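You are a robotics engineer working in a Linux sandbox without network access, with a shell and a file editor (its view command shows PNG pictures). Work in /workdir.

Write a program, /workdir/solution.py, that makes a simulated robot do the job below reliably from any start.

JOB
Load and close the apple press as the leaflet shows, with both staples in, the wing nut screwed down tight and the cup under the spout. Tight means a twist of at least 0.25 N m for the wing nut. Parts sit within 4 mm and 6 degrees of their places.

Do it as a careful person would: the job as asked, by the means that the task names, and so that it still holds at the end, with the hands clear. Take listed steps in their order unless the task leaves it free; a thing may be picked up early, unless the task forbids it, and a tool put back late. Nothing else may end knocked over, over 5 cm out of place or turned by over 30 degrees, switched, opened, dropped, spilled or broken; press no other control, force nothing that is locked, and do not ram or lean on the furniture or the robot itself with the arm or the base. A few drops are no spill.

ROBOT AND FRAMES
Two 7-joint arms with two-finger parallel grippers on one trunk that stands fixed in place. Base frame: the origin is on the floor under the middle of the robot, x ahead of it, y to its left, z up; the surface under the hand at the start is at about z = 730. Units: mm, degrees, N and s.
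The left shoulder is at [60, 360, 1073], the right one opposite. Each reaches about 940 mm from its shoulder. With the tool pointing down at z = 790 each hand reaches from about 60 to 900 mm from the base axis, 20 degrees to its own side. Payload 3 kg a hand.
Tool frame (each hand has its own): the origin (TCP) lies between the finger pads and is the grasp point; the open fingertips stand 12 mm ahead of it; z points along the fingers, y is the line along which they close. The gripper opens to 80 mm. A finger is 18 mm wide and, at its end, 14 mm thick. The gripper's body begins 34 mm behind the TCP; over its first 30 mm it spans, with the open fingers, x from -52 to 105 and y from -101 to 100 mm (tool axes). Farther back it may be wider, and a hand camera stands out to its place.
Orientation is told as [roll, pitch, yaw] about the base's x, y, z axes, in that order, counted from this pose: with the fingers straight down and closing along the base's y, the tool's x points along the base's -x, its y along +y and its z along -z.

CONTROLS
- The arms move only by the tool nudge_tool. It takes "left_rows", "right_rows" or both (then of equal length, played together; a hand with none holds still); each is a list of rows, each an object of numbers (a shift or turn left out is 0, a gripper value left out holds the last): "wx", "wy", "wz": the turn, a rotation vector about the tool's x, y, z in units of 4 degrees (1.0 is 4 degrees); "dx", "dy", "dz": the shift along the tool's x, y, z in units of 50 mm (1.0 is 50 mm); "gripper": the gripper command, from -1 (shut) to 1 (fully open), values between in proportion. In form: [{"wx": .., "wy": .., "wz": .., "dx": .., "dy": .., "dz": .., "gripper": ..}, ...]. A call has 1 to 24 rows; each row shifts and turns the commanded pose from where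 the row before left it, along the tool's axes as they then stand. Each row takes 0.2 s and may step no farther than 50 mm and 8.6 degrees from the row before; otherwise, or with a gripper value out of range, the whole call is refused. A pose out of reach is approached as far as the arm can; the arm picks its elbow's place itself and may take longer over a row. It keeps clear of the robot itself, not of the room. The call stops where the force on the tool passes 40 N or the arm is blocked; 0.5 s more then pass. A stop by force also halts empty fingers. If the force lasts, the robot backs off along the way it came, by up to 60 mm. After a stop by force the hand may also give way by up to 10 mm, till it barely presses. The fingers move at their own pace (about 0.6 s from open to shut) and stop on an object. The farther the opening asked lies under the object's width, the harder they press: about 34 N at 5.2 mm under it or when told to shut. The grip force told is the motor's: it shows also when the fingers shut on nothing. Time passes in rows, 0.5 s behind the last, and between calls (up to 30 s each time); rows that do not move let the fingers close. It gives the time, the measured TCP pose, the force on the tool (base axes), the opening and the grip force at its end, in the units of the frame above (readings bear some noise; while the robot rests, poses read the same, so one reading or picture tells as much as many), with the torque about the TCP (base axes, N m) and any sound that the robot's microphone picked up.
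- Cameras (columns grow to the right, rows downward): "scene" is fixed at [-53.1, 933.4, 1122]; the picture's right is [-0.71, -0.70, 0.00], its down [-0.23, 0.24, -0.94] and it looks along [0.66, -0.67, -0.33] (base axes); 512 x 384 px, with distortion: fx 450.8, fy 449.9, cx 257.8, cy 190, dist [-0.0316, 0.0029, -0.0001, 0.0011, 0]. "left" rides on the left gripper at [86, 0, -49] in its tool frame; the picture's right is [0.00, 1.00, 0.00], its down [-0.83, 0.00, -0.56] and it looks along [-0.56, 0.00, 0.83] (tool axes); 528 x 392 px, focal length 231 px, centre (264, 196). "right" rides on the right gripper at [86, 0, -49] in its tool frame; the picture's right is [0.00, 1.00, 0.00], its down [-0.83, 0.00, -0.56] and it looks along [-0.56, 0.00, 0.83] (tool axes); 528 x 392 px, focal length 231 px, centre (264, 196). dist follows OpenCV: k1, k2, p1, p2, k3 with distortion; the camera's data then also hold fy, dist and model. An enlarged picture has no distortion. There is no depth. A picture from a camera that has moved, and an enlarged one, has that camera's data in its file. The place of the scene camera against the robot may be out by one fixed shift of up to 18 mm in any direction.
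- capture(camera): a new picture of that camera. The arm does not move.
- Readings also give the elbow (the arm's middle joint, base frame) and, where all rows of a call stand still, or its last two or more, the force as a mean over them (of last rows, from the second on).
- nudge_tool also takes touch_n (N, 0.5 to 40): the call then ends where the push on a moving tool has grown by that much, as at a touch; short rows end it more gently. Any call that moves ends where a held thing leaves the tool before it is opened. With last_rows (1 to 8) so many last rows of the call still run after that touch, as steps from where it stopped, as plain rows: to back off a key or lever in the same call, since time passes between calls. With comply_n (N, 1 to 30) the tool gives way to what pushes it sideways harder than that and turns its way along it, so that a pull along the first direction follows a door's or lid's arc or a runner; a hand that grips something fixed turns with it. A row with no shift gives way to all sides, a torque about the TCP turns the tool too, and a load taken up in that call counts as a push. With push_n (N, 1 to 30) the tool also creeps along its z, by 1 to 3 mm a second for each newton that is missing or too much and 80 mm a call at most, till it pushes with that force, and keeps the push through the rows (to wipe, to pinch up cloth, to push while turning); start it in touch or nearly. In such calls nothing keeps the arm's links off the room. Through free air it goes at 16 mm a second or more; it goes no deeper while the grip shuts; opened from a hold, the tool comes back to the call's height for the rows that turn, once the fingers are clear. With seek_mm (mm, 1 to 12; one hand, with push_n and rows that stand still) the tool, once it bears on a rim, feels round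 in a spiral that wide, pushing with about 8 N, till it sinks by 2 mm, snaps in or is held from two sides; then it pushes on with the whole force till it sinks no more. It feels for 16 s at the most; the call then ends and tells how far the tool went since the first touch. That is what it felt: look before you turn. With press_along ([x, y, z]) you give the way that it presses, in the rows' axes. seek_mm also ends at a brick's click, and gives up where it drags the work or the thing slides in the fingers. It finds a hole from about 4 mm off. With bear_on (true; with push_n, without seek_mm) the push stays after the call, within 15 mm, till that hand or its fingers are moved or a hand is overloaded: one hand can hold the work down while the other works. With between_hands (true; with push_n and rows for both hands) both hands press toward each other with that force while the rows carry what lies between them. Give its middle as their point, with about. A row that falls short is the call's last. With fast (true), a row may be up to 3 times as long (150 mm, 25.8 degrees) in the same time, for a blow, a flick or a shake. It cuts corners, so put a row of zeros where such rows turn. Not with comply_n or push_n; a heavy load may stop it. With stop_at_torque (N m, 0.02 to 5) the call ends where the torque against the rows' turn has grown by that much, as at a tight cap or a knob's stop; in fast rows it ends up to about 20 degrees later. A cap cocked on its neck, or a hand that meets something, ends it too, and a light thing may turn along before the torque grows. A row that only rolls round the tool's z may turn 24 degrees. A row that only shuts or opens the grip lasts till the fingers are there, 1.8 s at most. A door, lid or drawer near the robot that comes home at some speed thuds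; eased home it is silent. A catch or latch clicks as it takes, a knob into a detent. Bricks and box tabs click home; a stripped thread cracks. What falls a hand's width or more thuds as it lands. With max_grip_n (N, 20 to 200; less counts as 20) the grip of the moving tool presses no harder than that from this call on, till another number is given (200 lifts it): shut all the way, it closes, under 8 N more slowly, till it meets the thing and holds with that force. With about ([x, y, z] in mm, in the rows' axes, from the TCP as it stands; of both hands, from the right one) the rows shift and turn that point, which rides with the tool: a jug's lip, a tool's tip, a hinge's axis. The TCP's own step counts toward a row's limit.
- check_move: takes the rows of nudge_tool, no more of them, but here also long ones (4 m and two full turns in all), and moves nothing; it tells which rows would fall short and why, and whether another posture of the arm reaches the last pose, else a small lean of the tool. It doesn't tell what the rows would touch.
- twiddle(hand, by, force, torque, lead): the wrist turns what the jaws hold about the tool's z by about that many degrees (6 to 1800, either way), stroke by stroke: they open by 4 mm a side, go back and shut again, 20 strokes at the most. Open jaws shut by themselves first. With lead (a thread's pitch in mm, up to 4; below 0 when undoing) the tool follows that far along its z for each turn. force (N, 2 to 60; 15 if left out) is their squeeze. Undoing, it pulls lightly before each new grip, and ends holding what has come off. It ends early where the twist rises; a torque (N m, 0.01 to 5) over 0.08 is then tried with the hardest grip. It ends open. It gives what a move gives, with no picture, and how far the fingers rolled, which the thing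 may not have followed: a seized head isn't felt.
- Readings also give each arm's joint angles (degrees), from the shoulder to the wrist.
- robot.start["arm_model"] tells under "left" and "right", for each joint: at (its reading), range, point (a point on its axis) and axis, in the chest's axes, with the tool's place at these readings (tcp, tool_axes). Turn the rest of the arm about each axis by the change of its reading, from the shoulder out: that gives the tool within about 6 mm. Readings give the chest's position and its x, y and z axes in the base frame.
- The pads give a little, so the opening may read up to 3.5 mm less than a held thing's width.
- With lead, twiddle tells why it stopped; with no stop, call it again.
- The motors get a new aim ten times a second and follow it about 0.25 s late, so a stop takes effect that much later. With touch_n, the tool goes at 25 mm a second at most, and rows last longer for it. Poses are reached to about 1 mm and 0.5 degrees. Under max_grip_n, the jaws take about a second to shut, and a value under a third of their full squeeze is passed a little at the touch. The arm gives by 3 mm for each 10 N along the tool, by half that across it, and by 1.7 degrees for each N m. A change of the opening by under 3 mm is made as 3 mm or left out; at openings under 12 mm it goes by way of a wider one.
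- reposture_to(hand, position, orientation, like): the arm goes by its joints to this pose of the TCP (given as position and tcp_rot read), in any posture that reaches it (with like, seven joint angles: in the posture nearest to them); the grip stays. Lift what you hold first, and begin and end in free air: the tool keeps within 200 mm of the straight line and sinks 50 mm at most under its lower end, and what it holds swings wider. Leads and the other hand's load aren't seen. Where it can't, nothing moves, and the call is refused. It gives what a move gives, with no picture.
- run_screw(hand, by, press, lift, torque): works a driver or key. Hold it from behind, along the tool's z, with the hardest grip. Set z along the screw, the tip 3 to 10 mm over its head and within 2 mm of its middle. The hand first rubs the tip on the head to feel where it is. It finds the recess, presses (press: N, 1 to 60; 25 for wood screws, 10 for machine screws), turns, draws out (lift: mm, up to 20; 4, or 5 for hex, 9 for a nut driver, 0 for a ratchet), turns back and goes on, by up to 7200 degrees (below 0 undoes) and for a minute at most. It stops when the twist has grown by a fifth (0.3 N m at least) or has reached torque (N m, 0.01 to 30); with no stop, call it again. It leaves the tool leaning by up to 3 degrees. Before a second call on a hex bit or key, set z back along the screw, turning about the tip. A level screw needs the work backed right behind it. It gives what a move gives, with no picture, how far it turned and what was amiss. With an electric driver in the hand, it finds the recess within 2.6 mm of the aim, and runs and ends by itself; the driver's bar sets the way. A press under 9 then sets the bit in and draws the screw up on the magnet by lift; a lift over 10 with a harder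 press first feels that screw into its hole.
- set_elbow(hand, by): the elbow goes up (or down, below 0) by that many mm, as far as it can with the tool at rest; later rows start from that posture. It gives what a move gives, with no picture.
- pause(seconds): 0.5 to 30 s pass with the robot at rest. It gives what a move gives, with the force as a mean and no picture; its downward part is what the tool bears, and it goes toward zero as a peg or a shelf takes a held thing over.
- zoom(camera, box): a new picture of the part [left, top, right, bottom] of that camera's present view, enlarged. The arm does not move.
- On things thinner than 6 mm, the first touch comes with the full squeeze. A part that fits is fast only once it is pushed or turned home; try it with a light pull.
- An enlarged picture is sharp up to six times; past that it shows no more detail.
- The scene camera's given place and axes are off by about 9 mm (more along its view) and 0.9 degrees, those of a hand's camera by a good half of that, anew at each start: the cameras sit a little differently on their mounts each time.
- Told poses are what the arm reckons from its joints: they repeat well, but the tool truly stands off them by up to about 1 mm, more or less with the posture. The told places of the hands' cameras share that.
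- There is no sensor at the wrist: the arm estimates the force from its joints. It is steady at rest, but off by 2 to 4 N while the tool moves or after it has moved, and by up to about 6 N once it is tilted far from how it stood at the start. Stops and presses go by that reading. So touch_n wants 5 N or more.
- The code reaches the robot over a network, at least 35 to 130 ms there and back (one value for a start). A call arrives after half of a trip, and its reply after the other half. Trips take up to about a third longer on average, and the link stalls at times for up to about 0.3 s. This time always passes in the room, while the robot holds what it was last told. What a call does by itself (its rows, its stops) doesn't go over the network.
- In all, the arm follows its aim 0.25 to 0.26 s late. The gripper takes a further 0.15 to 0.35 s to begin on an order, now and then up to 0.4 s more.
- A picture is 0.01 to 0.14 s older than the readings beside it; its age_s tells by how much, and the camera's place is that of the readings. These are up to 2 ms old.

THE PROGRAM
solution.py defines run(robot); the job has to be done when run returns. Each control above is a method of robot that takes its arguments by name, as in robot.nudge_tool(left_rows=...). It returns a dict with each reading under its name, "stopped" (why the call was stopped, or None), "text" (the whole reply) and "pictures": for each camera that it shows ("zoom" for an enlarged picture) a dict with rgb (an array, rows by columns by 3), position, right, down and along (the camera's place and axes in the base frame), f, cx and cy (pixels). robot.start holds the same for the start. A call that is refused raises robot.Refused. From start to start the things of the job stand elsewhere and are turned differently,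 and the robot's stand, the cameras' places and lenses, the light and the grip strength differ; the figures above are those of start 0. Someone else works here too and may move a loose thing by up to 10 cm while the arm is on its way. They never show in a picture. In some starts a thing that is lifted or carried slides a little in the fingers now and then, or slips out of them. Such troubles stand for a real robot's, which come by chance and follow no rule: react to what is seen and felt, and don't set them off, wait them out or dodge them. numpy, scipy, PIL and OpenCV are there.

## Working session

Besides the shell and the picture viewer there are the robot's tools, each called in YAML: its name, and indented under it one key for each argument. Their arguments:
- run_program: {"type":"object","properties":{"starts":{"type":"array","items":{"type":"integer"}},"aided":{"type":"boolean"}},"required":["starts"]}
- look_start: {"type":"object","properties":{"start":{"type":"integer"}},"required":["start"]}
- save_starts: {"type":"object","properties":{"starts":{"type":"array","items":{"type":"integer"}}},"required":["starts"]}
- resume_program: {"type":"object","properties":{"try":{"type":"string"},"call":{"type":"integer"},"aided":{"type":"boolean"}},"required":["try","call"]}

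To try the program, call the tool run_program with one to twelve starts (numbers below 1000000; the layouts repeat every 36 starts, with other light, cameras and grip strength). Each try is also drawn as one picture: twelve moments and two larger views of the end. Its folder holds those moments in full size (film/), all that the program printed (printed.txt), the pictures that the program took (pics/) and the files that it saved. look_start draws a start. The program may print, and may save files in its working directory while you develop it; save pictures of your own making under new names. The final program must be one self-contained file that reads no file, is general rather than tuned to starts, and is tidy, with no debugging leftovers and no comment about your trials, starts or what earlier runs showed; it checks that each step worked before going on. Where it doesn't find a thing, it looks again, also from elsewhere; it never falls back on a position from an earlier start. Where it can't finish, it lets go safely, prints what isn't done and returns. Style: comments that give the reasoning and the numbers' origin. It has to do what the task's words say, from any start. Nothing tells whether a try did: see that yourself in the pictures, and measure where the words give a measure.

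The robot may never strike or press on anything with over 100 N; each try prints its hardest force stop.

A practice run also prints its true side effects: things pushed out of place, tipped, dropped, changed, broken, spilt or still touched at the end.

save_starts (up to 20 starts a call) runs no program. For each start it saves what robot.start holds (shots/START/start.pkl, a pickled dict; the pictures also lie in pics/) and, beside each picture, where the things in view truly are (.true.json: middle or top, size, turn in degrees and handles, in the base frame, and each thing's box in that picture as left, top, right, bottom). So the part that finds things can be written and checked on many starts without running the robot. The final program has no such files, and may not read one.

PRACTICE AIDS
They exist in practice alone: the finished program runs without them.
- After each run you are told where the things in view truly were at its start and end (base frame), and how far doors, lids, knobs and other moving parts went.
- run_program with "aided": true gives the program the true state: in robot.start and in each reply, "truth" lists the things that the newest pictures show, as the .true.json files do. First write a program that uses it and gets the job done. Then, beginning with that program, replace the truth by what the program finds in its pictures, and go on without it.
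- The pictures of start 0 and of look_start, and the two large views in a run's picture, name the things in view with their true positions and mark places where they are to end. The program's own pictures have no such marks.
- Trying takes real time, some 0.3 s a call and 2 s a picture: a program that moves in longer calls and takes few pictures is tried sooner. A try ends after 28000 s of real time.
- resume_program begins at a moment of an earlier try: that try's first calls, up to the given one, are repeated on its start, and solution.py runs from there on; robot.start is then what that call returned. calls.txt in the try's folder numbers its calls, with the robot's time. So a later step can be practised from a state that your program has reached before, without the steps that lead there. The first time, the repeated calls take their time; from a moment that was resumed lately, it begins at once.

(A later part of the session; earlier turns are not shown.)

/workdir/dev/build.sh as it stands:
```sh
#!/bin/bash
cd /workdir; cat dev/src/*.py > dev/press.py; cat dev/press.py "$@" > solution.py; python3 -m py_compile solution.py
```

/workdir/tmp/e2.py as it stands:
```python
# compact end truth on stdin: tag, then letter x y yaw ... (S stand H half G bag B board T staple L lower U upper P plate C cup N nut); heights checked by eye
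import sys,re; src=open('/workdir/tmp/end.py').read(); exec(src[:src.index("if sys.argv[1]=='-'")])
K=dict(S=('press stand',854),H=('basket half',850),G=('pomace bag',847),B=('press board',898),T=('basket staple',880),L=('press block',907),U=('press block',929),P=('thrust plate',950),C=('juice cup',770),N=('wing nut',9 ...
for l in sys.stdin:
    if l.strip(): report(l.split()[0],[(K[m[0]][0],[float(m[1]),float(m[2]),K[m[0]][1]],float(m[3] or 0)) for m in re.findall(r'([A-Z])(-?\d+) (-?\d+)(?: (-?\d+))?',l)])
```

```bash
cd /workdir && ./dev/build.sh && cp solution.py dev/solution_v15.py && cp -r dev/src dev/src_v15 && awk 'length>120' solution.py; grep -c "DEV ONLY\|pickle\|open(" solution.py; grep -n "open(" solution.py; diff dev/solution_v14.py solution.py; python3 -m pyflakes solution.py 2>&1 | head
```

```text
0
478c478
<     for heading, lean in itertools.product(range(0, 360, 30), (0, -20, 20, -40, 40)):
---
>     for heading, lean in itertools.product(range(0, 360, 30), (0, -24, 20, -40, 40)):
530,531c530,534
<            ((90, 0, 0), 360, (20,), pinches([(30, -37), (-30, -37)], 18, 0, BAG_HEIGHT)),
<            ((-90, 0, 0), 360, (54,), pinches([(30, 37), (-30, 37)], 27, 0, BAG_HEIGHT)))
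---
>            # In the tray it takes a high grip to keep the fingers off the rim, and the hand above the other bag.
>            ((90, 0, 0), 360, (20,), pinches([(30, -37), (-30, -37)], 18, 0, BAG_HEIGHT)
>             + pinches([(25, -37), (-25, -37)], 32, 0, BAG_HEIGHT, cost=1.5)),
>            ((-90, 0, 0), 360, (54,), pinches([(30, 37), (-30, 37)], 27, 0, BAG_HEIGHT)
>             + pinches([(30, 37), (-30, 37)], 40, 0, BAG_HEIGHT, cost=1.5)))
1156c1159
<         length = max((thing.pose[:3, :3] * np.ptp(shape.corners, axis=0)).T * [1, 1, 0], key=norm)
---
>         _, width, length = sorted((thing.pose[:3, :3] * np.ptp(shape.corners, axis=0)).T * [1, 1, 0], key=norm)
1170c1173,1175
<         for spot in middle + np.outer([0, 0.15, -0.15, 0.3, -0.3], length):
---
>         # Close beside the press, the hand only gets at a thing's outer edge.
>         shares = [*itertools.product((0, 0.15, -0.15, 0.3, -0.3), [0]), *itertools.product((0, 0.3, -0.3), (0.4, -0.4))]
>         for spot in middle + np.dot(shares, [length, width]):
1342c1347,1350
<         return load_of(self.thing.kind, self.held, self.width) if self.thing else finger_points(80)
---
>         """The points of the fingers and of what they hold; empty fingers also get the room to open."""
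>         if self.thing:
>             return load_of(self.thing.kind, self.held, self.width)
>         return np.vstack([finger_points(self.width), finger_points(80)])
2171c2179,2180
<             self.things = others if lost else self.things
---
>             if lost:
>                 self.things.remove(thing)
2174,2175c2183,2187
<         for found in self.loose(thing.kind) if isinstance(trouble, Unseen) else ():
<             if norm(found.middle() - thing.middle()) < 10:
---
>         for found in besides(self.loose(thing.kind), *others):
>             if found.kind is BAG and found.rocks and found.pose[:3, 0] @ thing.pose[:3, 0] < 0:
>                 # A bag's top and bottom look alike; one that has tipped over most likely still points the same way.
>                 found.pose = found.pose @ frame((0, 0, BAG_HEIGHT), rot([0, 180, 0]))
>             if isinstance(trouble, Unseen) and norm(found.middle() - thing.middle()) < 10:
2227a2240,2241
>         if hand.width > plan.opening + 3:  # beside something tall there may be no room for wider jaws
>             hand.jaws(plan.opening)
python3.13: No module named pyflakes
```

run_program:
  starts: [372,373,374,375,376,377,378,379,380,381,382,383]

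```text
start 372: the program ran to its end; ended at 1176 s after 758 calls; force stops 0; side effects: none; picture: runs/073_start372/film.png
truly, at the start (base frame, mm): press stand middle [503.0, 180.0, 854.0], turned -88.0 degrees; basket half middle [407.0, 496.0, 774.0], turned -111.0 degrees; pomace bag middle [797.0, 346.0, 767.0], turned -152.0 degrees; press board middle [569.0, -124.0, 744.0], turned -97.0 degrees; basket staple middle [649.0, 676.0, 764.0], turned -80.0 degrees; press block middle [496.0, -5.0, 741.0], turned -95.0 degrees; press block middle [432.0, -205.0, 741.0], turned -112.0 degrees; basket half middle [618.0, 496.0, 774.0], turned -81.0 degrees; pomace bag middle [791.0, 676.0, 767.0], turned 23.0 degrees; press board middle [692.0, -75.0, 744.0], turned -94.0 degrees; basket staple middle [588.0, 665.0, 764.0], turned -80.0 degrees; press block middle [723.0, 146.0, 741.0], turned -52.0 degrees; press block middle [439.0, -63.0, 741.0], turned -77.0 degrees; thrust plate middle [642.0, -349.0, 740.0], turned -24.0 degrees; juice cup middle [471.0, 744.0, 752.0], turned -107.0 degrees; wing nut middle [780.0, -231.0, 745.0], turned -82.0 degrees
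truly, at the end (base frame, mm): press stand middle [503.0, 180.0, 854.0], turned -88.0 degrees; basket half middle [458.0, 219.0, 850.0], turned 92.0 degrees; pomace bag middle [545.0, 221.0, 847.0], turned -88.0 degrees; press board middle [465.0, 219.0, 898.0], turned 92.0 degrees; basket staple middle [499.0, 315.0, 880.0], turned -88.0 degrees; press block middle [532.0, 220.0, 929.0], turned -178.0 degrees; press block middle [501.0, 259.0, 907.0], turned -88.0 degrees; basket half middle [545.0, 222.0, 850.0], turned -88.0 degrees; pomace bag middle [458.0, 219.0, 847.0], turned 92.0 degrees; press board middle [539.0, 222.0, 898.0], turned -88.0 degrees; basket staple middle [505.0, 125.0, 880.0], turned -88.0 degrees; press block middle [503.0, 180.0, 907.0], turned -88.0 degrees; press block middle [472.0, 219.0, 929.0], turned -178.0 degrees; thrust plate middle [503.0, 219.0, 950.0], turned -51.0 degrees; juice cup middle [507.0, 73.0, 770.0], turned 135.0 degrees; wing nut middle [501.0, 220.0, 975.0], turned -115.0 degrees
Looking again: the block does not show where it was.
The press is loaded and closed, the wing nut is tight and the cup is under the spout.

start 373: the program ran to its end; ended at 1843 s after 1058 calls; force stops 0; side effects: none; picture: runs/073_start373/film.png
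truly, at the start (base frame, mm): press stand middle [492.0, 273.0, 854.0], turned -172.0 degrees; basket half middle [467.0, 490.0, 774.0], turned 7.0 degrees; pomace bag middle [833.0, 314.0, 767.0], turned 3.0 degrees; press board middle [689.0, -18.0, 744.0], turned -84.0 degrees; basket staple middle [632.0, 757.0, 764.0], turned -72.0 degrees; press block middle [571.0, 17.0, 741.0], turned -107.0 degrees; press block middle [761.0, 224.0, 741.0], turned -118.0 degrees; basket half middle [703.0, 531.0, 774.0], turned 92.0 degrees; pomace bag middle [858.0, 568.0, 767.0], turned 107.0 degrees; press board middle [791.0, -26.0, 744.0], turned -84.0 degrees; basket staple middle [573.0, 738.0, 764.0], turned -72.0 degrees; press block middle [436.0, 70.0, 741.0], turned 150.0 degrees; press block middle [506.0, -202.0, 741.0], turned -160.0 degrees; thrust plate middle [689.0, -184.0, 740.0], turned -12.0 degrees; juice cup middle [542.0, 652.0, 752.0], turned -107.0 degrees; wing nut middle [809.0, -188.0, 745.0], turned -85.0 degrees
truly, at the end (base frame, mm): press stand middle [492.0, 273.0, 854.0], turned -172.0 degrees; basket half middle [525.0, 321.0, 850.0], turned 8.0 degrees; press board middle [537.0, 241.0, 898.0], turned -172.0 degrees; basket staple middle [438.0, 264.0, 880.0], turned 8.0 degrees; press block middle [492.0, 273.0, 907.0], turned -172.0 degrees; press block middle [527.0, 308.0, 929.0], turned -81.0 degrees; basket half middle [537.0, 235.0, 850.0], turned -172.0 degrees; pomace bag middle [538.0, 235.0, 847.0], turned -172.0 degrees; press board middle [526.0, 316.0, 898.0], turned 8.0 degrees; basket staple middle [626.0, 291.0, 880.0], turned -172.0 degrees; press block middle [537.0, 250.0, 929.0], turned 97.0 degrees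; press block middle [571.0, 285.0, 907.0], turned -171.0 degrees; thrust plate middle [532.0, 279.0, 950.0], turned 1.0 degrees; juice cup middle [388.0, 259.0, 770.0], turned -129.0 degrees; wing nut middle [532.0, 279.0, 975.0], turned -102.0 degrees
Looking again: the bag slipped out of the fingers.
Looking again: the basket half slipped out of the fingers.
Looking again: the board does not show where it was.
Looking again: the block slipped out of the fingers.
Looking again: the wing nut slipped out of the fingers.
Looking again: the cup slipped out of the fingers.
The press is loaded and closed, the wing nut is tight and the cup is under the spout.

start 374: the program ran to its end; ended at 1165 s after 767 calls; force stops 0; side effects: none; picture: runs/073_start374/film.png
truly, at the start (base frame, mm): press stand middle [613.0, 201.0, 854.0], turned -90.0 degrees; basket half middle [457.0, 495.0, 774.0], turned 56.0 degrees; pomace bag middle [853.0, 317.0, 767.0], turned 138.0 degrees; press board middle [585.0, -82.0, 744.0], turned -123.0 degrees; basket staple middle [665.0, 660.0, 764.0], turned -80.0 degrees; press block middle [523.0, -272.0, 741.0], turned -50.0 degrees; press block middle [393.0, -166.0, 741.0], turned -67.0 degrees; basket half middle [624.0, 488.0, 774.0], turned -94.0 degrees; pomace bag middle [826.0, 575.0, 767.0], turned 154.0 degrees; press board middle [721.0, -53.0, 744.0], turned -98.0 degrees; basket staple middle [604.0, 649.0, 764.0], turned -80.0 degrees; press block middle [441.0, 180.0, 741.0], turned -11.0 degrees; press block middle [318.0, 52.0, 741.0], turned 2.0 degrees; thrust plate middle [655.0, -225.0, 740.0], turned -90.0 degrees; juice cup middle [533.0, 756.0, 752.0], turned -13.0 degrees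; wing nut middle [748.0, -266.0, 745.0], turned -79.0 degrees
truly, at the end (base frame, mm): press stand middle [613.0, 201.0, 854.0], turned -90.0 degrees; basket half middle [570.0, 241.0, 850.0], turned 89.0 degrees; press board middle [652.0, 241.0, 898.0], turned -90.0 degrees; basket staple middle [615.0, 336.0, 880.0], turned -91.0 degrees; press block middle [584.0, 242.0, 929.0], turned 179.0 degrees; press block middle [613.0, 282.0, 907.0], turned -90.0 degrees; basket half middle [658.0, 241.0, 850.0], turned -91.0 degrees; pomace bag middle [571.0, 241.0, 847.0], turned 89.0 degrees; press board middle [577.0, 241.0, 898.0], turned 89.0 degrees; basket staple middle [613.0, 147.0, 880.0], turned -91.0 degrees; press block middle [644.0, 241.0, 929.0], turned -1.0 degrees; press block middle [613.0, 202.0, 907.0], turned 89.0 degrees; thrust plate middle [614.0, 241.0, 950.0], turned -96.0 degrees; juice cup middle [612.0, 95.0, 770.0], turned -74.0 degrees; wing nut middle [614.0, 241.0, 975.0], turned -131.0 degrees
Looking again: the thrust plate does not show where it was.
The press is loaded and closed, the wing nut is tight and the cup is under the spout.

start 375: the program ran to its end; ended at 1270 s after 816 calls; force stops 0; side effects: none; picture: runs/073_start375/film.png
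truly, at the start (base frame, mm): press stand middle [597.0, 98.0, 854.0], turned -172.0 degrees; basket half middle [577.0, 390.0, 774.0], turned -96.0 degrees; pomace bag middle [879.0, 299.0, 767.0], turned -108.0 degrees; press board middle [692.0, -123.0, 744.0], turned -87.0 degrees; basket staple middle [615.0, 579.0, 764.0], turned -91.0 degrees; press block middle [467.0, -81.0, 741.0], turned -69.0 degrees; press block middle [552.0, -190.0, 741.0], turned -180.0 degrees; basket half middle [683.0, 380.0, 774.0], turned -90.0 degrees; pomace bag middle [820.0, 498.0, 767.0], turned -171.0 degrees; press board middle [791.0, -203.0, 744.0], turned -83.0 degrees; press block middle [608.0, -322.0, 741.0], turned -45.0 degrees; press block middle [396.0, -290.0, 741.0], turned -45.0 degrees; thrust plate middle [720.0, -388.0, 740.0], turned 176.0 degrees; juice cup middle [394.0, 386.0, 752.0], turned 19.0 degrees; wing nut middle [805.0, -368.0, 745.0], turned -86.0 degrees
truly, at the end (base frame, mm): press stand middle [596.0, 97.0, 854.0], turned -172.0 degrees; basket half middle [630.0, 145.0, 850.0], turned 8.0 degrees; press board middle [641.0, 66.0, 898.0], turned -173.0 degrees; basket staple middle [542.0, 90.0, 880.0], turned 8.0 degrees; press block middle [632.0, 132.0, 929.0], turned -83.0 degrees; press block middle [596.0, 98.0, 907.0], turned -173.0 degrees; basket half middle [642.0, 59.0, 850.0], turned -172.0 degrees; pomace bag middle [642.0, 58.0, 847.0], turned -172.0 degrees; press board middle [631.0, 139.0, 898.0], turned 7.0 degrees; basket staple middle [729.0, 114.0, 880.0], turned -172.0 degrees; press block middle [639.0, 74.0, 929.0], turned 97.0 degrees; press block middle [675.0, 107.0, 907.0], turned 7.0 degrees; thrust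 plate middle [635.0, 103.0, 950.0], turned 150.0 degrees; juice cup middle [493.0, 84.0, 770.0], turned -3.0 degrees; wing nut middle [636.0, 103.0, 975.0], turned 175.0 degrees
Looking again: the basket half does not show where it was.
Looking again: a block seems to have been pushed out of its place.
The press is loaded and closed, the wing nut is tight and the cup is under the spout.

start 376: the program ran to its end; ended at 1164 s after 772 calls; force stops 0; side effects: none; picture: runs/073_start376/film.png
truly, at the start (base frame, mm): press stand middle [493.0, 189.0, 854.0], turned -4.0 degrees; basket half middle [391.0, 553.0, 774.0], turned -61.0 degrees; pomace bag middle [864.0, 296.0, 767.0], turned 133.0 degrees; press board middle [697.0, -42.0, 744.0], turned -90.0 degrees; basket staple middle [639.0, 627.0, 764.0], turned -73.0 degrees; press block middle [571.0, 25.0, 741.0], turned -79.0 degrees; press block middle [491.0, -219.0, 741.0], turned -73.0 degrees; basket half middle [653.0, 444.0, 774.0], turned -98.0 degrees; pomace bag middle [781.0, 676.0, 767.0], turned -95.0 degrees; press board middle [806.0, 10.0, 744.0], turned -80.0 degrees; basket staple middle [580.0, 608.0, 764.0], turned -73.0 degrees; press block middle [570.0, -63.0, 741.0], turned -90.0 degrees; press block middle [465.0, -67.0, 741.0], turned -176.0 degrees; thrust plate middle [647.0, -263.0, 740.0], turned 129.0 degrees; juice cup middle [860.0, 508.0, 752.0], turned -104.0 degrees; wing nut middle [795.0, -236.0, 745.0], turned 99.0 degrees
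truly, at the end (base frame, mm): press stand middle [493.0, 189.0, 854.0], turned -4.0 degrees; basket half middle [456.0, 235.0, 850.0], turned -4.0 degrees; pomace bag middle [449.0, 148.0, 847.0], turned 176.0 degrees; press board middle [450.0, 155.0, 898.0], turned 176.0 degrees; basket staple middle [358.0, 199.0, 880.0], turned -4.0 degrees; press block middle [452.0, 162.0, 929.0], turned -94.0 degrees; press block middle [456.0, 222.0, 929.0], turned -94.0 degrees; basket half middle [449.0, 148.0, 850.0], turned 176.0 degrees; pomace bag middle [455.0, 236.0, 847.0], turned -4.0 degrees; press board middle [456.0, 230.0, 898.0], turned -4.0 degrees; basket staple middle [548.0, 185.0, 880.0], turned 176.0 degrees; press block middle [494.0, 188.0, 907.0], turned 176.0 degrees; press block middle [414.0, 195.0, 907.0], turned 176.0 degrees; thrust plate middle [454.0, 192.0, 950.0], turned 124.0 degrees; juice cup middle [598.0, 182.0, 770.0], turned 102.0 degrees; wing nut middle [453.0, 191.0, 975.0], turned 88.0 degrees
The press is loaded and closed, the wing nut is tight and the cup is under the spout.

start 377: the program ran to its end; ended at 1299 s after 816 calls; force stops 0; side effects: none; picture: runs/073_start377/film.png
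truly, at the start (base frame, mm): press stand middle [440.0, 110.0, 854.0], turned -175.0 degrees; basket half middle [451.0, 368.0, 774.0], turned -136.0 degrees; pomace bag middle [782.0, 223.0, 767.0], turned 82.0 degrees; press board middle [660.0, -121.0, 744.0], turned -91.0 degrees; basket staple middle [666.0, 563.0, 764.0], turned -66.0 degrees; press block middle [340.0, -86.0, 741.0], turned 95.0 degrees; press block middle [440.0, -311.0, 741.0], turned -88.0 degrees; basket half middle [630.0, 371.0, 774.0], turned -98.0 degrees; pomace bag middle [869.0, 540.0, 767.0], turned 123.0 degrees; press board middle [749.0, -137.0, 744.0], turned -90.0 degrees; basket staple middle [610.0, 537.0, 764.0], turned -66.0 degrees; press block middle [564.0, -93.0, 741.0], turned -37.0 degrees; press block middle [389.0, -145.0, 741.0], turned -89.0 degrees; thrust plate middle [673.0, 59.0, 740.0], turned 9.0 degrees; juice cup middle [534.0, 672.0, 752.0], turned -129.0 degrees; wing nut middle [654.0, -340.0, 745.0], turned -61.0 degrees
truly, at the end (base frame, mm): press stand middle [440.0, 110.0, 854.0], turned -175.0 degrees; basket half middle [483.0, 69.0, 850.0], turned -176.0 degrees; press board middle [482.0, 76.0, 898.0], turned -176.0 degrees; basket staple middle [385.0, 106.0, 880.0], turned 4.0 degrees; press block middle [440.0, 110.0, 907.0], turned -175.0 degrees; press block middle [477.0, 143.0, 929.0], turned -85.0 degrees; basket half middle [477.0, 156.0, 850.0], turned 4.0 degrees; pomace bag middle [482.0, 69.0, 847.0], turned -177.0 degrees; press board middle [477.0, 150.0, 898.0], turned 4.0 degrees; press block middle [519.0, 117.0, 907.0], turned 4.0 degrees; press block middle [481.0, 83.0, 929.0], turned -86.0 degrees; thrust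 plate middle [480.0, 114.0, 950.0], turned 13.0 degrees; juice cup middle [335.0, 102.0, 770.0], turned 22.0 degrees; wing nut middle [479.0, 113.0, 975.0], turned -115.0 degrees
Looking again: the bag slipped out of the fingers.
Looking again: the cup slipped out of the fingers.
The press is loaded and closed, the wing nut is tight and the cup is under the spout.

start 378: the program ran to its end; ended at 1190 s after 785 calls; force stops 0; side effects: none; picture: runs/073_start378/film.png
truly, at the start (base frame, mm): press stand middle [585.0, 235.0, 854.0], turned -90.0 degrees; basket half middle [424.0, 526.0, 774.0], turned -10.0 degrees; pomace bag middle [839.0, 305.0, 767.0], turned 163.0 degrees; press board middle [647.0, -18.0, 744.0], turned -95.0 degrees; basket staple middle [578.0, 650.0, 764.0], turned -88.0 degrees; press block middle [428.0, 38.0, 741.0], turned -73.0 degrees; press block middle [381.0, 231.0, 741.0], turned 141.0 degrees; basket half middle [676.0, 551.0, 774.0], turned -91.0 degrees; pomace bag middle [808.0, 593.0, 767.0], turned -108.0 degrees; press board middle [750.0, 20.0, 744.0], turned -93.0 degrees; basket staple middle [516.0, 649.0, 764.0], turned -88.0 degrees; press block middle [425.0, -47.0, 741.0], turned -102.0 degrees; press block middle [371.0, -180.0, 741.0], turned 157.0 degrees; thrust plate middle [595.0, -173.0, 740.0], turned -27.0 degrees; juice cup middle [377.0, 751.0, 752.0], turned 10.0 degrees; wing nut middle [756.0, -210.0, 745.0], turned -100.0 degrees
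truly, at the end (base frame, mm): press stand middle [585.0, 235.0, 854.0], turned -90.0 degrees; basket half middle [541.0, 276.0, 850.0], turned 90.0 degrees; pomace bag middle [541.0, 276.0, 847.0], turned 90.0 degrees; press board middle [549.0, 276.0, 898.0], turned 90.0 degrees; press block middle [586.0, 316.0, 907.0], turned -90.0 degrees; press block middle [617.0, 275.0, 929.0], turned 180.0 degrees; basket half middle [628.0, 276.0, 850.0], turned -90.0 degrees; press board middle [623.0, 274.0, 898.0], turned -90.0 degrees; basket staple middle [586.0, 181.0, 880.0], turned -90.0 degrees; press block middle [585.0, 236.0, 907.0], turned -90.0 degrees; press block middle [557.0, 276.0, 929.0], turned 180.0 degrees; thrust plate middle [586.0, 276.0, 950.0], turned 34.0 degrees; juice cup middle [586.0, 129.0, 770.0], turned -80.0 degrees; wing nut middle [585.0, 275.0, 975.0], turned -148.0 degrees
Looking again: the bag does not show where it was.
The press is loaded and closed, the wing nut is tight and the cup is under the spout.

start 379: the program ran to its end; ended at 1464 s after 892 calls; force stops 0; side effects: none; picture: runs/073_start379/film.png
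truly, at the start (base frame, mm): press stand middle [591.0, 245.0, 854.0], turned -168.0 degrees; basket half middle [479.0, 515.0, 774.0], turned -155.0 degrees; pomace bag middle [811.0, 517.0, 767.0], turned 7.0 degrees; press board middle [586.0, -40.0, 744.0], turned -87.0 degrees; basket staple middle [562.0, 689.0, 764.0], turned -77.0 degrees; press block middle [574.0, -227.0, 741.0], turned -177.0 degrees; press block middle [410.0, -179.0, 741.0], turned 46.0 degrees; basket half middle [865.0, 291.0, 774.0], turned -95.0 degrees; pomace bag middle [829.0, 657.0, 767.0], turned -44.0 degrees; press board middle [740.0, -93.0, 744.0], turned -96.0 degrees; basket staple middle [501.0, 675.0, 764.0], turned -77.0 degrees; press block middle [351.0, -52.0, 741.0], turned 78.0 degrees; press block middle [503.0, -238.0, 741.0], turned -161.0 degrees; thrust plate middle [663.0, -248.0, 740.0], turned 11.0 degrees; juice cup middle [669.0, 566.0, 752.0], turned 158.0 degrees; wing nut middle [760.0, -286.0, 745.0], turned -99.0 degrees
truly, at the end (base frame, mm): press stand middle [591.0, 245.0, 854.0], turned -168.0 degrees; basket half middle [638.0, 211.0, 850.0], turned -168.0 degrees; pomace bag middle [620.0, 295.0, 847.0], turned 12.0 degrees; press board middle [637.0, 218.0, 898.0], turned -168.0 degrees; basket staple middle [536.0, 233.0, 880.0], turned 12.0 degrees; press block middle [635.0, 224.0, 929.0], turned -78.0 degrees; press block middle [591.0, 244.0, 907.0], turned 12.0 degrees; basket half middle [620.0, 296.0, 850.0], turned 12.0 degrees; pomace bag middle [640.0, 211.0, 847.0], turned -167.0 degrees; press board middle [622.0, 290.0, 898.0], turned 12.0 degrees; basket staple middle [723.0, 273.0, 880.0], turned -168.0 degrees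; press block middle [669.0, 261.0, 907.0], turned 12.0 degrees; press block middle [623.0, 283.0, 929.0], turned -78.0 degrees; thrust plate middle [630.0, 253.0, 950.0], turned 20.0 degrees; juice cup middle [488.0, 224.0, 770.0], turned 170.0 degrees; wing nut middle [630.0, 254.0, 975.0], turned -153.0 degrees
Looking again: the bag does not show where it was.
Looking again: the basket half slipped out of the fingers.
Looking again: a block seems to have been pushed out of its place.
Looking again: the block slipped out of the fingers.
The press is loaded and closed, the wing nut is tight and the cup is under the spout.

start 380: the program ran to its end; ended at 1566 s after 918 calls; force stops 0; side effects: none; picture: runs/073_start380/film.png
truly, at the start (base frame, mm): press stand middle [435.0, 143.0, 854.0], turned -16.0 degrees; basket half middle [454.0, 382.0, 774.0], turned -7.0 degrees; pomace bag middle [775.0, 429.0, 767.0], turned 0.0 degrees; press board middle [594.0, -105.0, 744.0], turned -106.0 degrees; basket staple middle [526.0, 508.0, 764.0], turned -82.0 degrees; press block middle [458.0, -90.0, 741.0], turned -100.0 degrees; press block middle [329.0, -115.0, 741.0], turned -56.0 degrees; basket half middle [748.0, 163.0, 774.0], turned -134.0 degrees; pomace bag middle [864.0, 561.0, 767.0], turned -157.0 degrees; press board middle [742.0, -135.0, 744.0], turned -108.0 degrees; basket staple middle [465.0, 499.0, 764.0], turned -82.0 degrees; press block middle [445.0, -402.0, 741.0], turned -129.0 degrees; press block middle [571.0, -480.0, 741.0], turned -104.0 degrees; thrust plate middle [615.0, -300.0, 740.0], turned -98.0 degrees; juice cup middle [514.0, 680.0, 752.0], turned -95.0 degrees; wing nut middle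 [766.0, -354.0, 745.0], turned -70.0 degrees
truly, at the end (base frame, mm): press stand middle [435.0, 142.0, 854.0], turned -16.0 degrees; basket half middle [407.0, 195.0, 850.0], turned -15.0 degrees; pomace bag middle [384.0, 111.0, 847.0], turned 164.0 degrees; press board middle [386.0, 118.0, 898.0], turned 164.0 degrees; press block middle [357.0, 164.0, 907.0], turned 165.0 degrees; press block middle [435.0, 142.0, 907.0], turned -15.0 degrees; basket half middle [384.0, 110.0, 850.0], turned 165.0 degrees; pomace bag middle [407.0, 195.0, 847.0], turned -16.0 degrees; press board middle [406.0, 189.0, 898.0], turned -16.0 degrees; basket staple middle [487.0, 126.0, 880.0], turned 164.0 degrees; press block middle [405.0, 182.0, 929.0], turned -105.0 degrees; press block middle [388.0, 124.0, 929.0], turned -104.0 degrees; thrust plate middle [397.0, 153.0, 950.0], turned -114.0 degrees; juice cup middle [537.0, 113.0, 770.0], turned -111.0 degrees; wing nut middle [396.0, 153.0, 975.0], turned -124.0 degrees
Looking again: the staple slipped out of the fingers.
Looking again: the staple slipped out of the fingers.
Looking again: the staple does not show where it was.
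Looking again: the board does not show where it was.
The press is loaded and closed, the wing nut is tight and the cup is under the spout.

start 381: the program ran to its end; ended at 1531 s after 950 calls; force stops 0; side effects: none; picture: runs/073_start381/film.png
truly, at the start (base frame, mm): press stand middle [440.0, 264.0, 854.0], turned 170.0 degrees; basket half middle [569.0, 533.0, 774.0], turned 94.0 degrees; pomace bag middle [814.0, 248.0, 767.0], turned 178.0 degrees; press board middle [646.0, 17.0, 744.0], turned -89.0 degrees; basket staple middle [569.0, 757.0, 764.0], turned -63.0 degrees; press block middle [665.0, 311.0, 741.0], turned -175.0 degrees; press block middle [549.0, -272.0, 741.0], turned -114.0 degrees; basket half middle [811.0, 434.0, 774.0], turned 152.0 degrees; pomace bag middle [841.0, 671.0, 767.0], turned 17.0 degrees; press board middle [769.0, -6.0, 744.0], turned -89.0 degrees; basket staple middle [514.0, 729.0, 764.0], turned -63.0 degrees; press block middle [457.0, -14.0, 741.0], turned 8.0 degrees; press block middle [533.0, 8.0, 741.0], turned -149.0 degrees; thrust plate middle [750.0, -182.0, 740.0], turned -80.0 degrees; juice cup middle [382.0, 500.0, 752.0], turned 76.0 degrees; wing nut middle [555.0, -143.0, 745.0], turned -106.0 degrees
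truly, at the end (base frame, mm): press stand middle [440.0, 264.0, 854.0], turned 170.0 degrees; basket half middle [488.0, 301.0, 850.0], turned -10.0 degrees; press board middle [486.0, 294.0, 898.0], turned -10.0 degrees; basket staple middle [387.0, 275.0, 880.0], turned -10.0 degrees; press block middle [475.0, 227.0, 929.0], turned 80.0 degrees; press block middle [485.0, 287.0, 929.0], turned 80.0 degrees; basket half middle [472.0, 215.0, 850.0], turned 169.0 degrees; pomace bag middle [471.0, 214.0, 847.0], turned 167.0 degrees; press board middle [475.0, 220.0, 898.0], turned 170.0 degrees; basket staple middle [574.0, 241.0, 880.0], turned 170.0 degrees; press block middle [441.0, 263.0, 907.0], turned -10.0 degrees; press block middle [520.0, 250.0, 907.0], turned 170.0 degrees; thrust plate middle [479.0, 258.0, 950.0], turned -123.0 degrees; juice cup middle [338.0, 284.0, 770.0], turned 65.0 degrees; wing nut middle [480.0, 257.0, 975.0], turned 107.0 degrees
Looking again: the bag does not lie in the fingers as it was gripped.
Looking again: the bag slipped out of the fingers.
Looking again: the bag seems to be off its place.
Looking again: the board slipped out of the fingers.
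Looking again: the block slipped out of the fingers.
The press is loaded and closed, the wing nut is tight and the cup is under the spout.

start 382: the program ran to its end; ended at 1235 s after 780 calls; force stops 0; side effects: none; picture: runs/073_start382/film.png
truly, at the start (base frame, mm): press stand middle [585.0, 86.0, 854.0], turned -89.0 degrees; basket half middle [408.0, 398.0, 774.0], turned 130.0 degrees; pomace bag middle [787.0, 333.0, 767.0], turned -172.0 degrees; press board middle [638.0, -191.0, 744.0], turned -109.0 degrees; basket staple middle [738.0, 570.0, 764.0], turned -118.0 degrees; press block middle [407.0, 203.0, 741.0], turned 176.0 degrees; press block middle [522.0, -362.0, 741.0], turned 118.0 degrees; basket half middle [837.0, 122.0, 774.0], turned -104.0 degrees; pomace bag middle [930.0, 491.0, 767.0], turned 134.0 degrees; press board middle [747.0, -172.0, 744.0], turned -90.0 degrees; basket staple middle [683.0, 599.0, 764.0], turned -118.0 degrees; press block middle [272.0, -90.0, 741.0], turned 122.0 degrees; press block middle [394.0, -42.0, 741.0], turned 51.0 degrees; thrust plate middle [653.0, -393.0, 740.0], turned -9.0 degrees; juice cup middle [574.0, 507.0, 752.0], turned 35.0 degrees; wing nut middle [763.0, -390.0, 745.0], turned -82.0 degrees
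truly, at the end (base frame, mm): press stand middle [586.0, 86.0, 854.0], turned -89.0 degrees; basket half middle [541.0, 126.0, 850.0], turned 91.0 degrees; pomace bag middle [630.0, 127.0, 847.0], turned -89.0 degrees; press board middle [548.0, 127.0, 898.0], turned 91.0 degrees; press block middle [555.0, 126.0, 929.0], turned -179.0 degrees; basket half middle [628.0, 127.0, 850.0], turned -89.0 degrees; pomace bag middle [542.0, 124.0, 847.0], turned 91.0 degrees; basket staple middle [587.0, 31.0, 880.0], turned -88.0 degrees; press block middle [583.0, 166.0, 907.0], turned 91.0 degrees; press block middle [585.0, 86.0, 907.0], turned 91.0 degrees; thrust plate middle [585.0, 126.0, 950.0], turned -38.0 degrees; juice cup middle [588.0, -19.0, 770.0], turned -24.0 degrees; wing nut middle [585.0, 126.0, 975.0], turned -161.0 degrees
The press is loaded and closed, the wing nut is tight and the cup is under the spout.

start 383: the program ran to its end; ended at 1298 s after 834 calls; force stops 0; side effects: none; picture: runs/073_start383/film.png
truly, at the start (base frame, mm): press stand middle [638.0, 188.0, 854.0], turned -175.0 degrees; basket half middle [434.0, 437.0, 774.0], turned 170.0 degrees; pomace bag middle [704.0, 371.0, 767.0], turned 178.0 degrees; press board middle [616.0, -40.0, 744.0], turned -99.0 degrees; basket staple middle [540.0, 637.0, 764.0], turned -79.0 degrees; press block middle [373.0, -71.0, 741.0], turned 67.0 degrees; press block middle [536.0, -241.0, 741.0], turned -11.0 degrees; basket half middle [834.0, 488.0, 774.0], turned 11.0 degrees; pomace bag middle [765.0, 683.0, 767.0], turned -105.0 degrees; press board middle [758.0, -41.0, 744.0], turned -88.0 degrees; basket staple middle [479.0, 625.0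, 764.0], turned -79.0 degrees; press block middle [345.0, 192.0, 741.0], turned 162.0 degrees; press block middle [449.0, -208.0, 741.0], turned -10.0 degrees; thrust plate middle [650.0, -267.0, 740.0], turned -107.0 degrees; juice cup middle [450.0, 716.0, 752.0], turned 8.0 degrees; wing nut middle [760.0, -255.0, 745.0], turned -69.0 degrees
truly, at the end (base frame, mm): press stand middle [638.0, 188.0, 854.0], turned -175.0 degrees; basket half middle [683.0, 149.0, 850.0], turned -175.0 degrees; pomace bag middle [682.0, 149.0, 847.0], turned -174.0 degrees; press board middle [683.0, 156.0, 898.0], turned -175.0 degrees; basket staple middle [584.0, 184.0, 880.0], turned 6.0 degrees; press block middle [719.0, 196.0, 907.0], turned 5.0 degrees; press block middle [676.0, 222.0, 929.0], turned -84.0 degrees; basket half middle [674.0, 236.0, 850.0], turned 6.0 degrees; pomace bag middle [674.0, 236.0, 847.0], turned 5.0 degrees; press board middle [675.0, 229.0, 898.0], turned 5.0 degrees; basket staple middle [773.0, 201.0, 880.0], turned -174.0 degrees; press block middle [683.0, 163.0, 929.0], turned -84.0 degrees; press block middle [639.0, 188.0, 907.0], turned 6.0 degrees; thrust plate middle [677.0, 193.0, 950.0], turned -77.0 degrees; juice cup middle [534.0, 178.0, 770.0], turned 45.0 degrees; wing nut middle [678.0, 192.0, 975.0], turned -160.0 degrees
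The press is loaded and closed, the wing nut is tight and the cup is under the spout.
```

```bash
cd /workdir && cmp solution.py dev/solution_v15.py && export OMP_NUM_THREADS=1 OPENBLAS_NUM_THREADS=1 && python3 tmp/e2.py <<'EOF'
372 S503 180 -88 H458 219 92 G545 221 -88 B465 219 92 T499 315 -88 U532 220 -178 L501 259 -88 H545 222 -88 G458 219 92 B539 222 -88 T505 125 -88 L503 180 -88 U472 219 -178 P503 219 C507 73 N501 220
373 S492 273 -172 H525 321 8 B537 241 -172 T438 264 8 L492 273 -172 U527 308 -81 H537 235 -172 G538 235 -172 B526 316 8 T626 291 -172 U537 250 97 L571 285 -171 P532 279 C388 259 N532 279
374 S613 201 -90 H570 241 89 B652 241 -90 T615 336 -91 U584 242 179 L613 282 -90 H658 241 -91 G571 241 89 B577 241 89 T613 147 -91 U644 241 -1 L613 202 89 P614 241 C612 95 N614 241
375 S596 97 -172 H630 145 8 B641 66 -173 T542 90 8 U632 132 -83 L596 98 -173 H642 59 -172 G642 58 -172 B631 139 7 T729 114 -172 U639 74 97 L675 107 7 P635 103 C493 84 N636 103
376 S493 189 -4 H456 235 -4 G449 148 176 B450 155 176 T358 199 -4 U452 162 -94 U456 222 -94 H449 148 176 G455 236 -4 B456 230 -4 T548 185 176 L494 188 176 L414 195 176 P454 192 C598 182 N453 191
377 S440 110 -175 H483 69 -176 B482 76 -176 T385 106 4 L440 110 -175 U477 143 -85 H477 156 4 G482 69 -177 B477 150 4 L519 117 4 U481 83 -86 P480 114 C335 102 N479 113
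378 S585 235 -90 H541 276 90 G541 276 90 B549 276 90 L586 316 -90 U617 275 180 H628 276 -90 B623 274 -90 T586 181 -90 L585 236 -90 U557 276 180 P586 276 C586 129 N585 275
379 S591 245 -168 H638 211 -168 G620 295 12 B637 218 -168 T536 233 12 U635 224 -78 L591 244 12 H620 296 12 G640 211 -167 B622 290 12 T723 273 -168 L669 261 12 U623 283 -78 P630 253 C488 224 N630 254
380 S435 142 -16 H407 195 -15 G384 111 164 B386 118 164 L357 164 165 L435 142 -15 H384 110 165 G407 195 -16 B406 189 -16 T487 126 164 U405 182 -105 U388 124 -104 P397 153 C537 113 N396 153
381 S440 264 170 H488 301 -10 B486 294 -10 T387 275 -10 U475 227 80 U485 287 80 H472 215 169 G471 214 167 B475 220 170 T574 241 170 L441 263 -10 L520 250 170 P479 258 C338 284 N480 257
382 S586 86 -89 H541 126 91 G630 127 -89 B548 127 91 U555 126 -179 H628 127 -89 G542 124 91 T587 31 -88 L583 166 91 L585 86 91 P585 126 C588 -19 N585 126
383 S638 188 -175 H683 149 -175 G682 149 -174 B683 156 -175 T584 184 6 L719 196 5 U676 222 -84 H674 236 6 G674 236 5 B675 229 5 T773 201 -174 U683 163 -84 L639 188 6 P677 193 C534 178 N678 192
EOF
for s in 377 378 380 382; do echo $s $(ls runs/073_start$s/pics/*.png | sed 's/.*\///; s/.png//' | tail -32); done; ls runs/073_start382 runs/073_start382/film; tail -5 runs/073_start382/calls.txt
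```

```text
372 n15 worst 1.7 | bag 0,-0.1 -1,0.1 |hal -1,-0.6 -1,-0.4 |sta 0,0.1 -0,0.7 |boa -1,-0.3 -0,-1.1 |blo 0,-0.0 1,0.8 1,0.4 -0,0.4 |pla 1,1.4 |nut -0,-0.6 |cup 1,0.3
373 n14 worst 1.7 | bag -0,0.5 MISSING |hal 1,-0.1 1,-1.1 |sta -0,1.4 -0,0.8 |boa -0,0.3 0,0.1 |blo 0,-0.0 0,-0.9 -1,-1.0 0,0.2 |pla -0,-0.4 |nut -0,-0.4 |cup -1,-0.6
374 n14 worst 2.0 | bag MISSING -0,-1.5 |hal 0,1.0 -0,-1.0 |sta -1,-0.0 0,2.0 |boa 0,1.3 -0,-1.7 |blo -1,-0.0 -1,0.0 0,1.0 -1,1.0 |pla 0,1.0 |nut 0,1.0 |cup 0,-1.0
375 n14 worst 2.6 | bag -0,1.5 MISSING |hal -0,0.0 -0,-1.2 |sta -1,-0.6 1,1.7 |boa -0,-0.7 -1,-1.0 |blo -0,-1.0 0,1.1 1,-1.2 -1,0.4 |pla 1,-0.5 |nut -0,-0.4 |cup -2,-1.5
376 n15 worst 1.4 | bag -1,0.7 -1,0.5 |hal -0,-0.7 -1,-0.0 |sta 0,-0.2 -0,0.6 |boa 0,0.6 -1,-0.8 |blo 1,-0.9 1,0.5 1,0.3 1,0.2 |pla 1,0.3 |nut -0,-0.8 |cup -1,0.3
377 n13 worst 2.0 | bag 2,1.0,-2° MISSING |hal 1,0.6 -1,-1.4 |sta 0,-0.8 MISSING |boa 1,-0.2 -0,-1.1 |blo 0,-0.0 1,-0.1 2,0.5 0,0.4 |pla -0,-0.5 |nut 1,0.4 |cup -1,-1.2
378 n13 worst 2.2 | bag MISSING -1,0.5 |hal -1,-1.0 -1,-0.0 |sta -1,1.0 MISSING |boa 1,0.3 -1,-1.7 |blo -1,-0.0 -1,1.0 0,2.0 -1,2.0 |pla -1,1.0 |nut 0,0.0 |cup 0,1.0
379 n15 worst 1.8 | bag -1,-0.1 1,-0.6 |hal 1,-1.0 1,-0.1 |sta 1,0.3 0,0.1 |boa 1,-1.7 0,-0.1 |blo 0,1.0 0,0.6 1,-0.3 1,-0.5 |pla 0,0.3 |nut -0,-0.7 |cup -1,-0.9
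380 n14 worst 1.7 | bag -2,-0.3 -0,0.4 |hal -2,-0.8 -0,0.8 |sta -1,-1.0 MISSING |boa -1,-0.5 -0,-1.1 |blo 0,0.0 -1,-0.4 0,0.2 -0,-0.3,2° |pla 0,0.1 |nut -1,-0.2 |cup 0,0.2
381 n14 worst 2.9 | bag 1,0.4,-3° MISSING |hal -0,-1.3 -1,0.8 |sta -1,-1.6 -1,-0.6 |boa -2,-0.4 -0,-0.2 |blo -1,0.8 -1,-0.1 -1,0.4 -0,-0.5 |pla 1,-0.9 |nut -1,-0.1 |cup -2,-2.0
382 n12 worst 1.7 | bag -0,1.2 1,-0.2 |hal -0,-1.3 -1,0.3 |sta 0,0.0 MISSING |boa MISSING -2,-0.4 |blo -0,-1.0 -0,-1.6 MISSING -1,-0.3 |pla -0,-0.3 |nut -0,-0.3 |cup -1,0.2
383 n15 worst 2.9 | bag -0,-0.8 -0,1.2 |hal -1,-1.2 -0,0.7 |sta -1,-0.7 -1,-1.2 |boa -2,-1.9 -0,-0.1 |blo -1,0.1 -1,-0.9 -3,-1.2 -1,-0.6 |pla 1,-1.6 |nut -0,-0.5 |cup -2,0.9
377 629_right 640_right 650_right 661_right 672_right 682_right 690_right 701_right 712_right 723_right 733_right 741_right 752_right 774_left 777_left 780_left 791_left 794_left 797_left 800_left 807_left 813_left 816_left 821_left 827_left 829_right 831_right 844_right 852_right 854_right 861_right 863_right
378 611_left 613_left 624_right 630_right 633_right 637_right 642_right 644_right 654_left 657_left 660_left 667_left 669_left 677_left 686_left 694_left 705_left 716_left 728_left 739_left 747_left 759_left 770_left 778_left 789_left 808_left 814_left 817_left 822_left 824_left 831_left 833_left
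380 738_right 743_right 746_right 751_right 753_right 761_right 763_right 771_right 778_right 781_right 786_right 788_right 795_right 806_right 814_right 826_right 837_right 846_right 854_right 866_right 876_right 885_right 896_right 907_right 919_right 944_left 950_left 953_left 957_left 959_left 967_left 969_left
382 583_right 590_right 596_right 599_right 604_right 606_right 615_right 617_right 624_right 629_right 632_right 637_right 639_right 651_right 662_right 672_right 685_right 697_right 709_right 722_right 731_right 743_right 754_right 764_right 774_right 799_left 805_left 808_left 817_left 819_left 826_left 828_left
runs/073_start382:
calls.txt
film
film.png
pics
printed.txt
solution.py

runs/073_start382/film:
00_0s.png
01_47s.png
02_116s.png
03_165s.png
04_234s.png
05_325s.png
06_402s.png
07_559s.png
08_768s.png
09_949s.png
10_1110s.png
11_1235s.png
776 1221.4 s nudge_tool
777 1225.3 s nudge_tool
778 1225.5 s check_move
779 1231.0 s nudge_tool
780 1234.8 s nudge_tool
```

```bash
cd /workdir && python3 - <<'EOF'
import cv2,glob,numpy as np
def row(s,ns):
    out=[]
    for n in ns:
        f=glob.glob(f'runs/073_start{s}/pics/{n:03d}_*.png')[0]; im=cv2.imread(f)
        cv2.putText(im,f"{s} {f.split('/')[-1][:-4]}",(4,16),0,0.55,(0,255,255),2); out.append(im)
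    return np.hstack(out)
cv2.imwrite('tmp/a.png',np.vstack([row(377,[733,741,752]),row(378,[770,778,789]),row(380,[896,907,919]),row(382,[754,764,774])]))
def last(s):
    fs=sorted(glob.glob(f'runs/073_start{s}/pics/*.png'),key=lambda f:int(f.split('/')[-1].split('_')[0])); im=cv2.imread(fs[-1])
    cv2.putText(im,f"{s} {fs[-1].split('/')[-1][:-4]}",(4,16),0,0.55,(0,255,255),2); return cv2.resize(im,(396,294),interpolation=cv2.INTER_AREA)
ims=[last(s) for s in range(372,384)]
cv2.imwrite('tmp/b.png',np.vstack([np.hstack(ims[i:i+4]) for i in (0,4,8)]))
EOF
```

```text
(no output)
```

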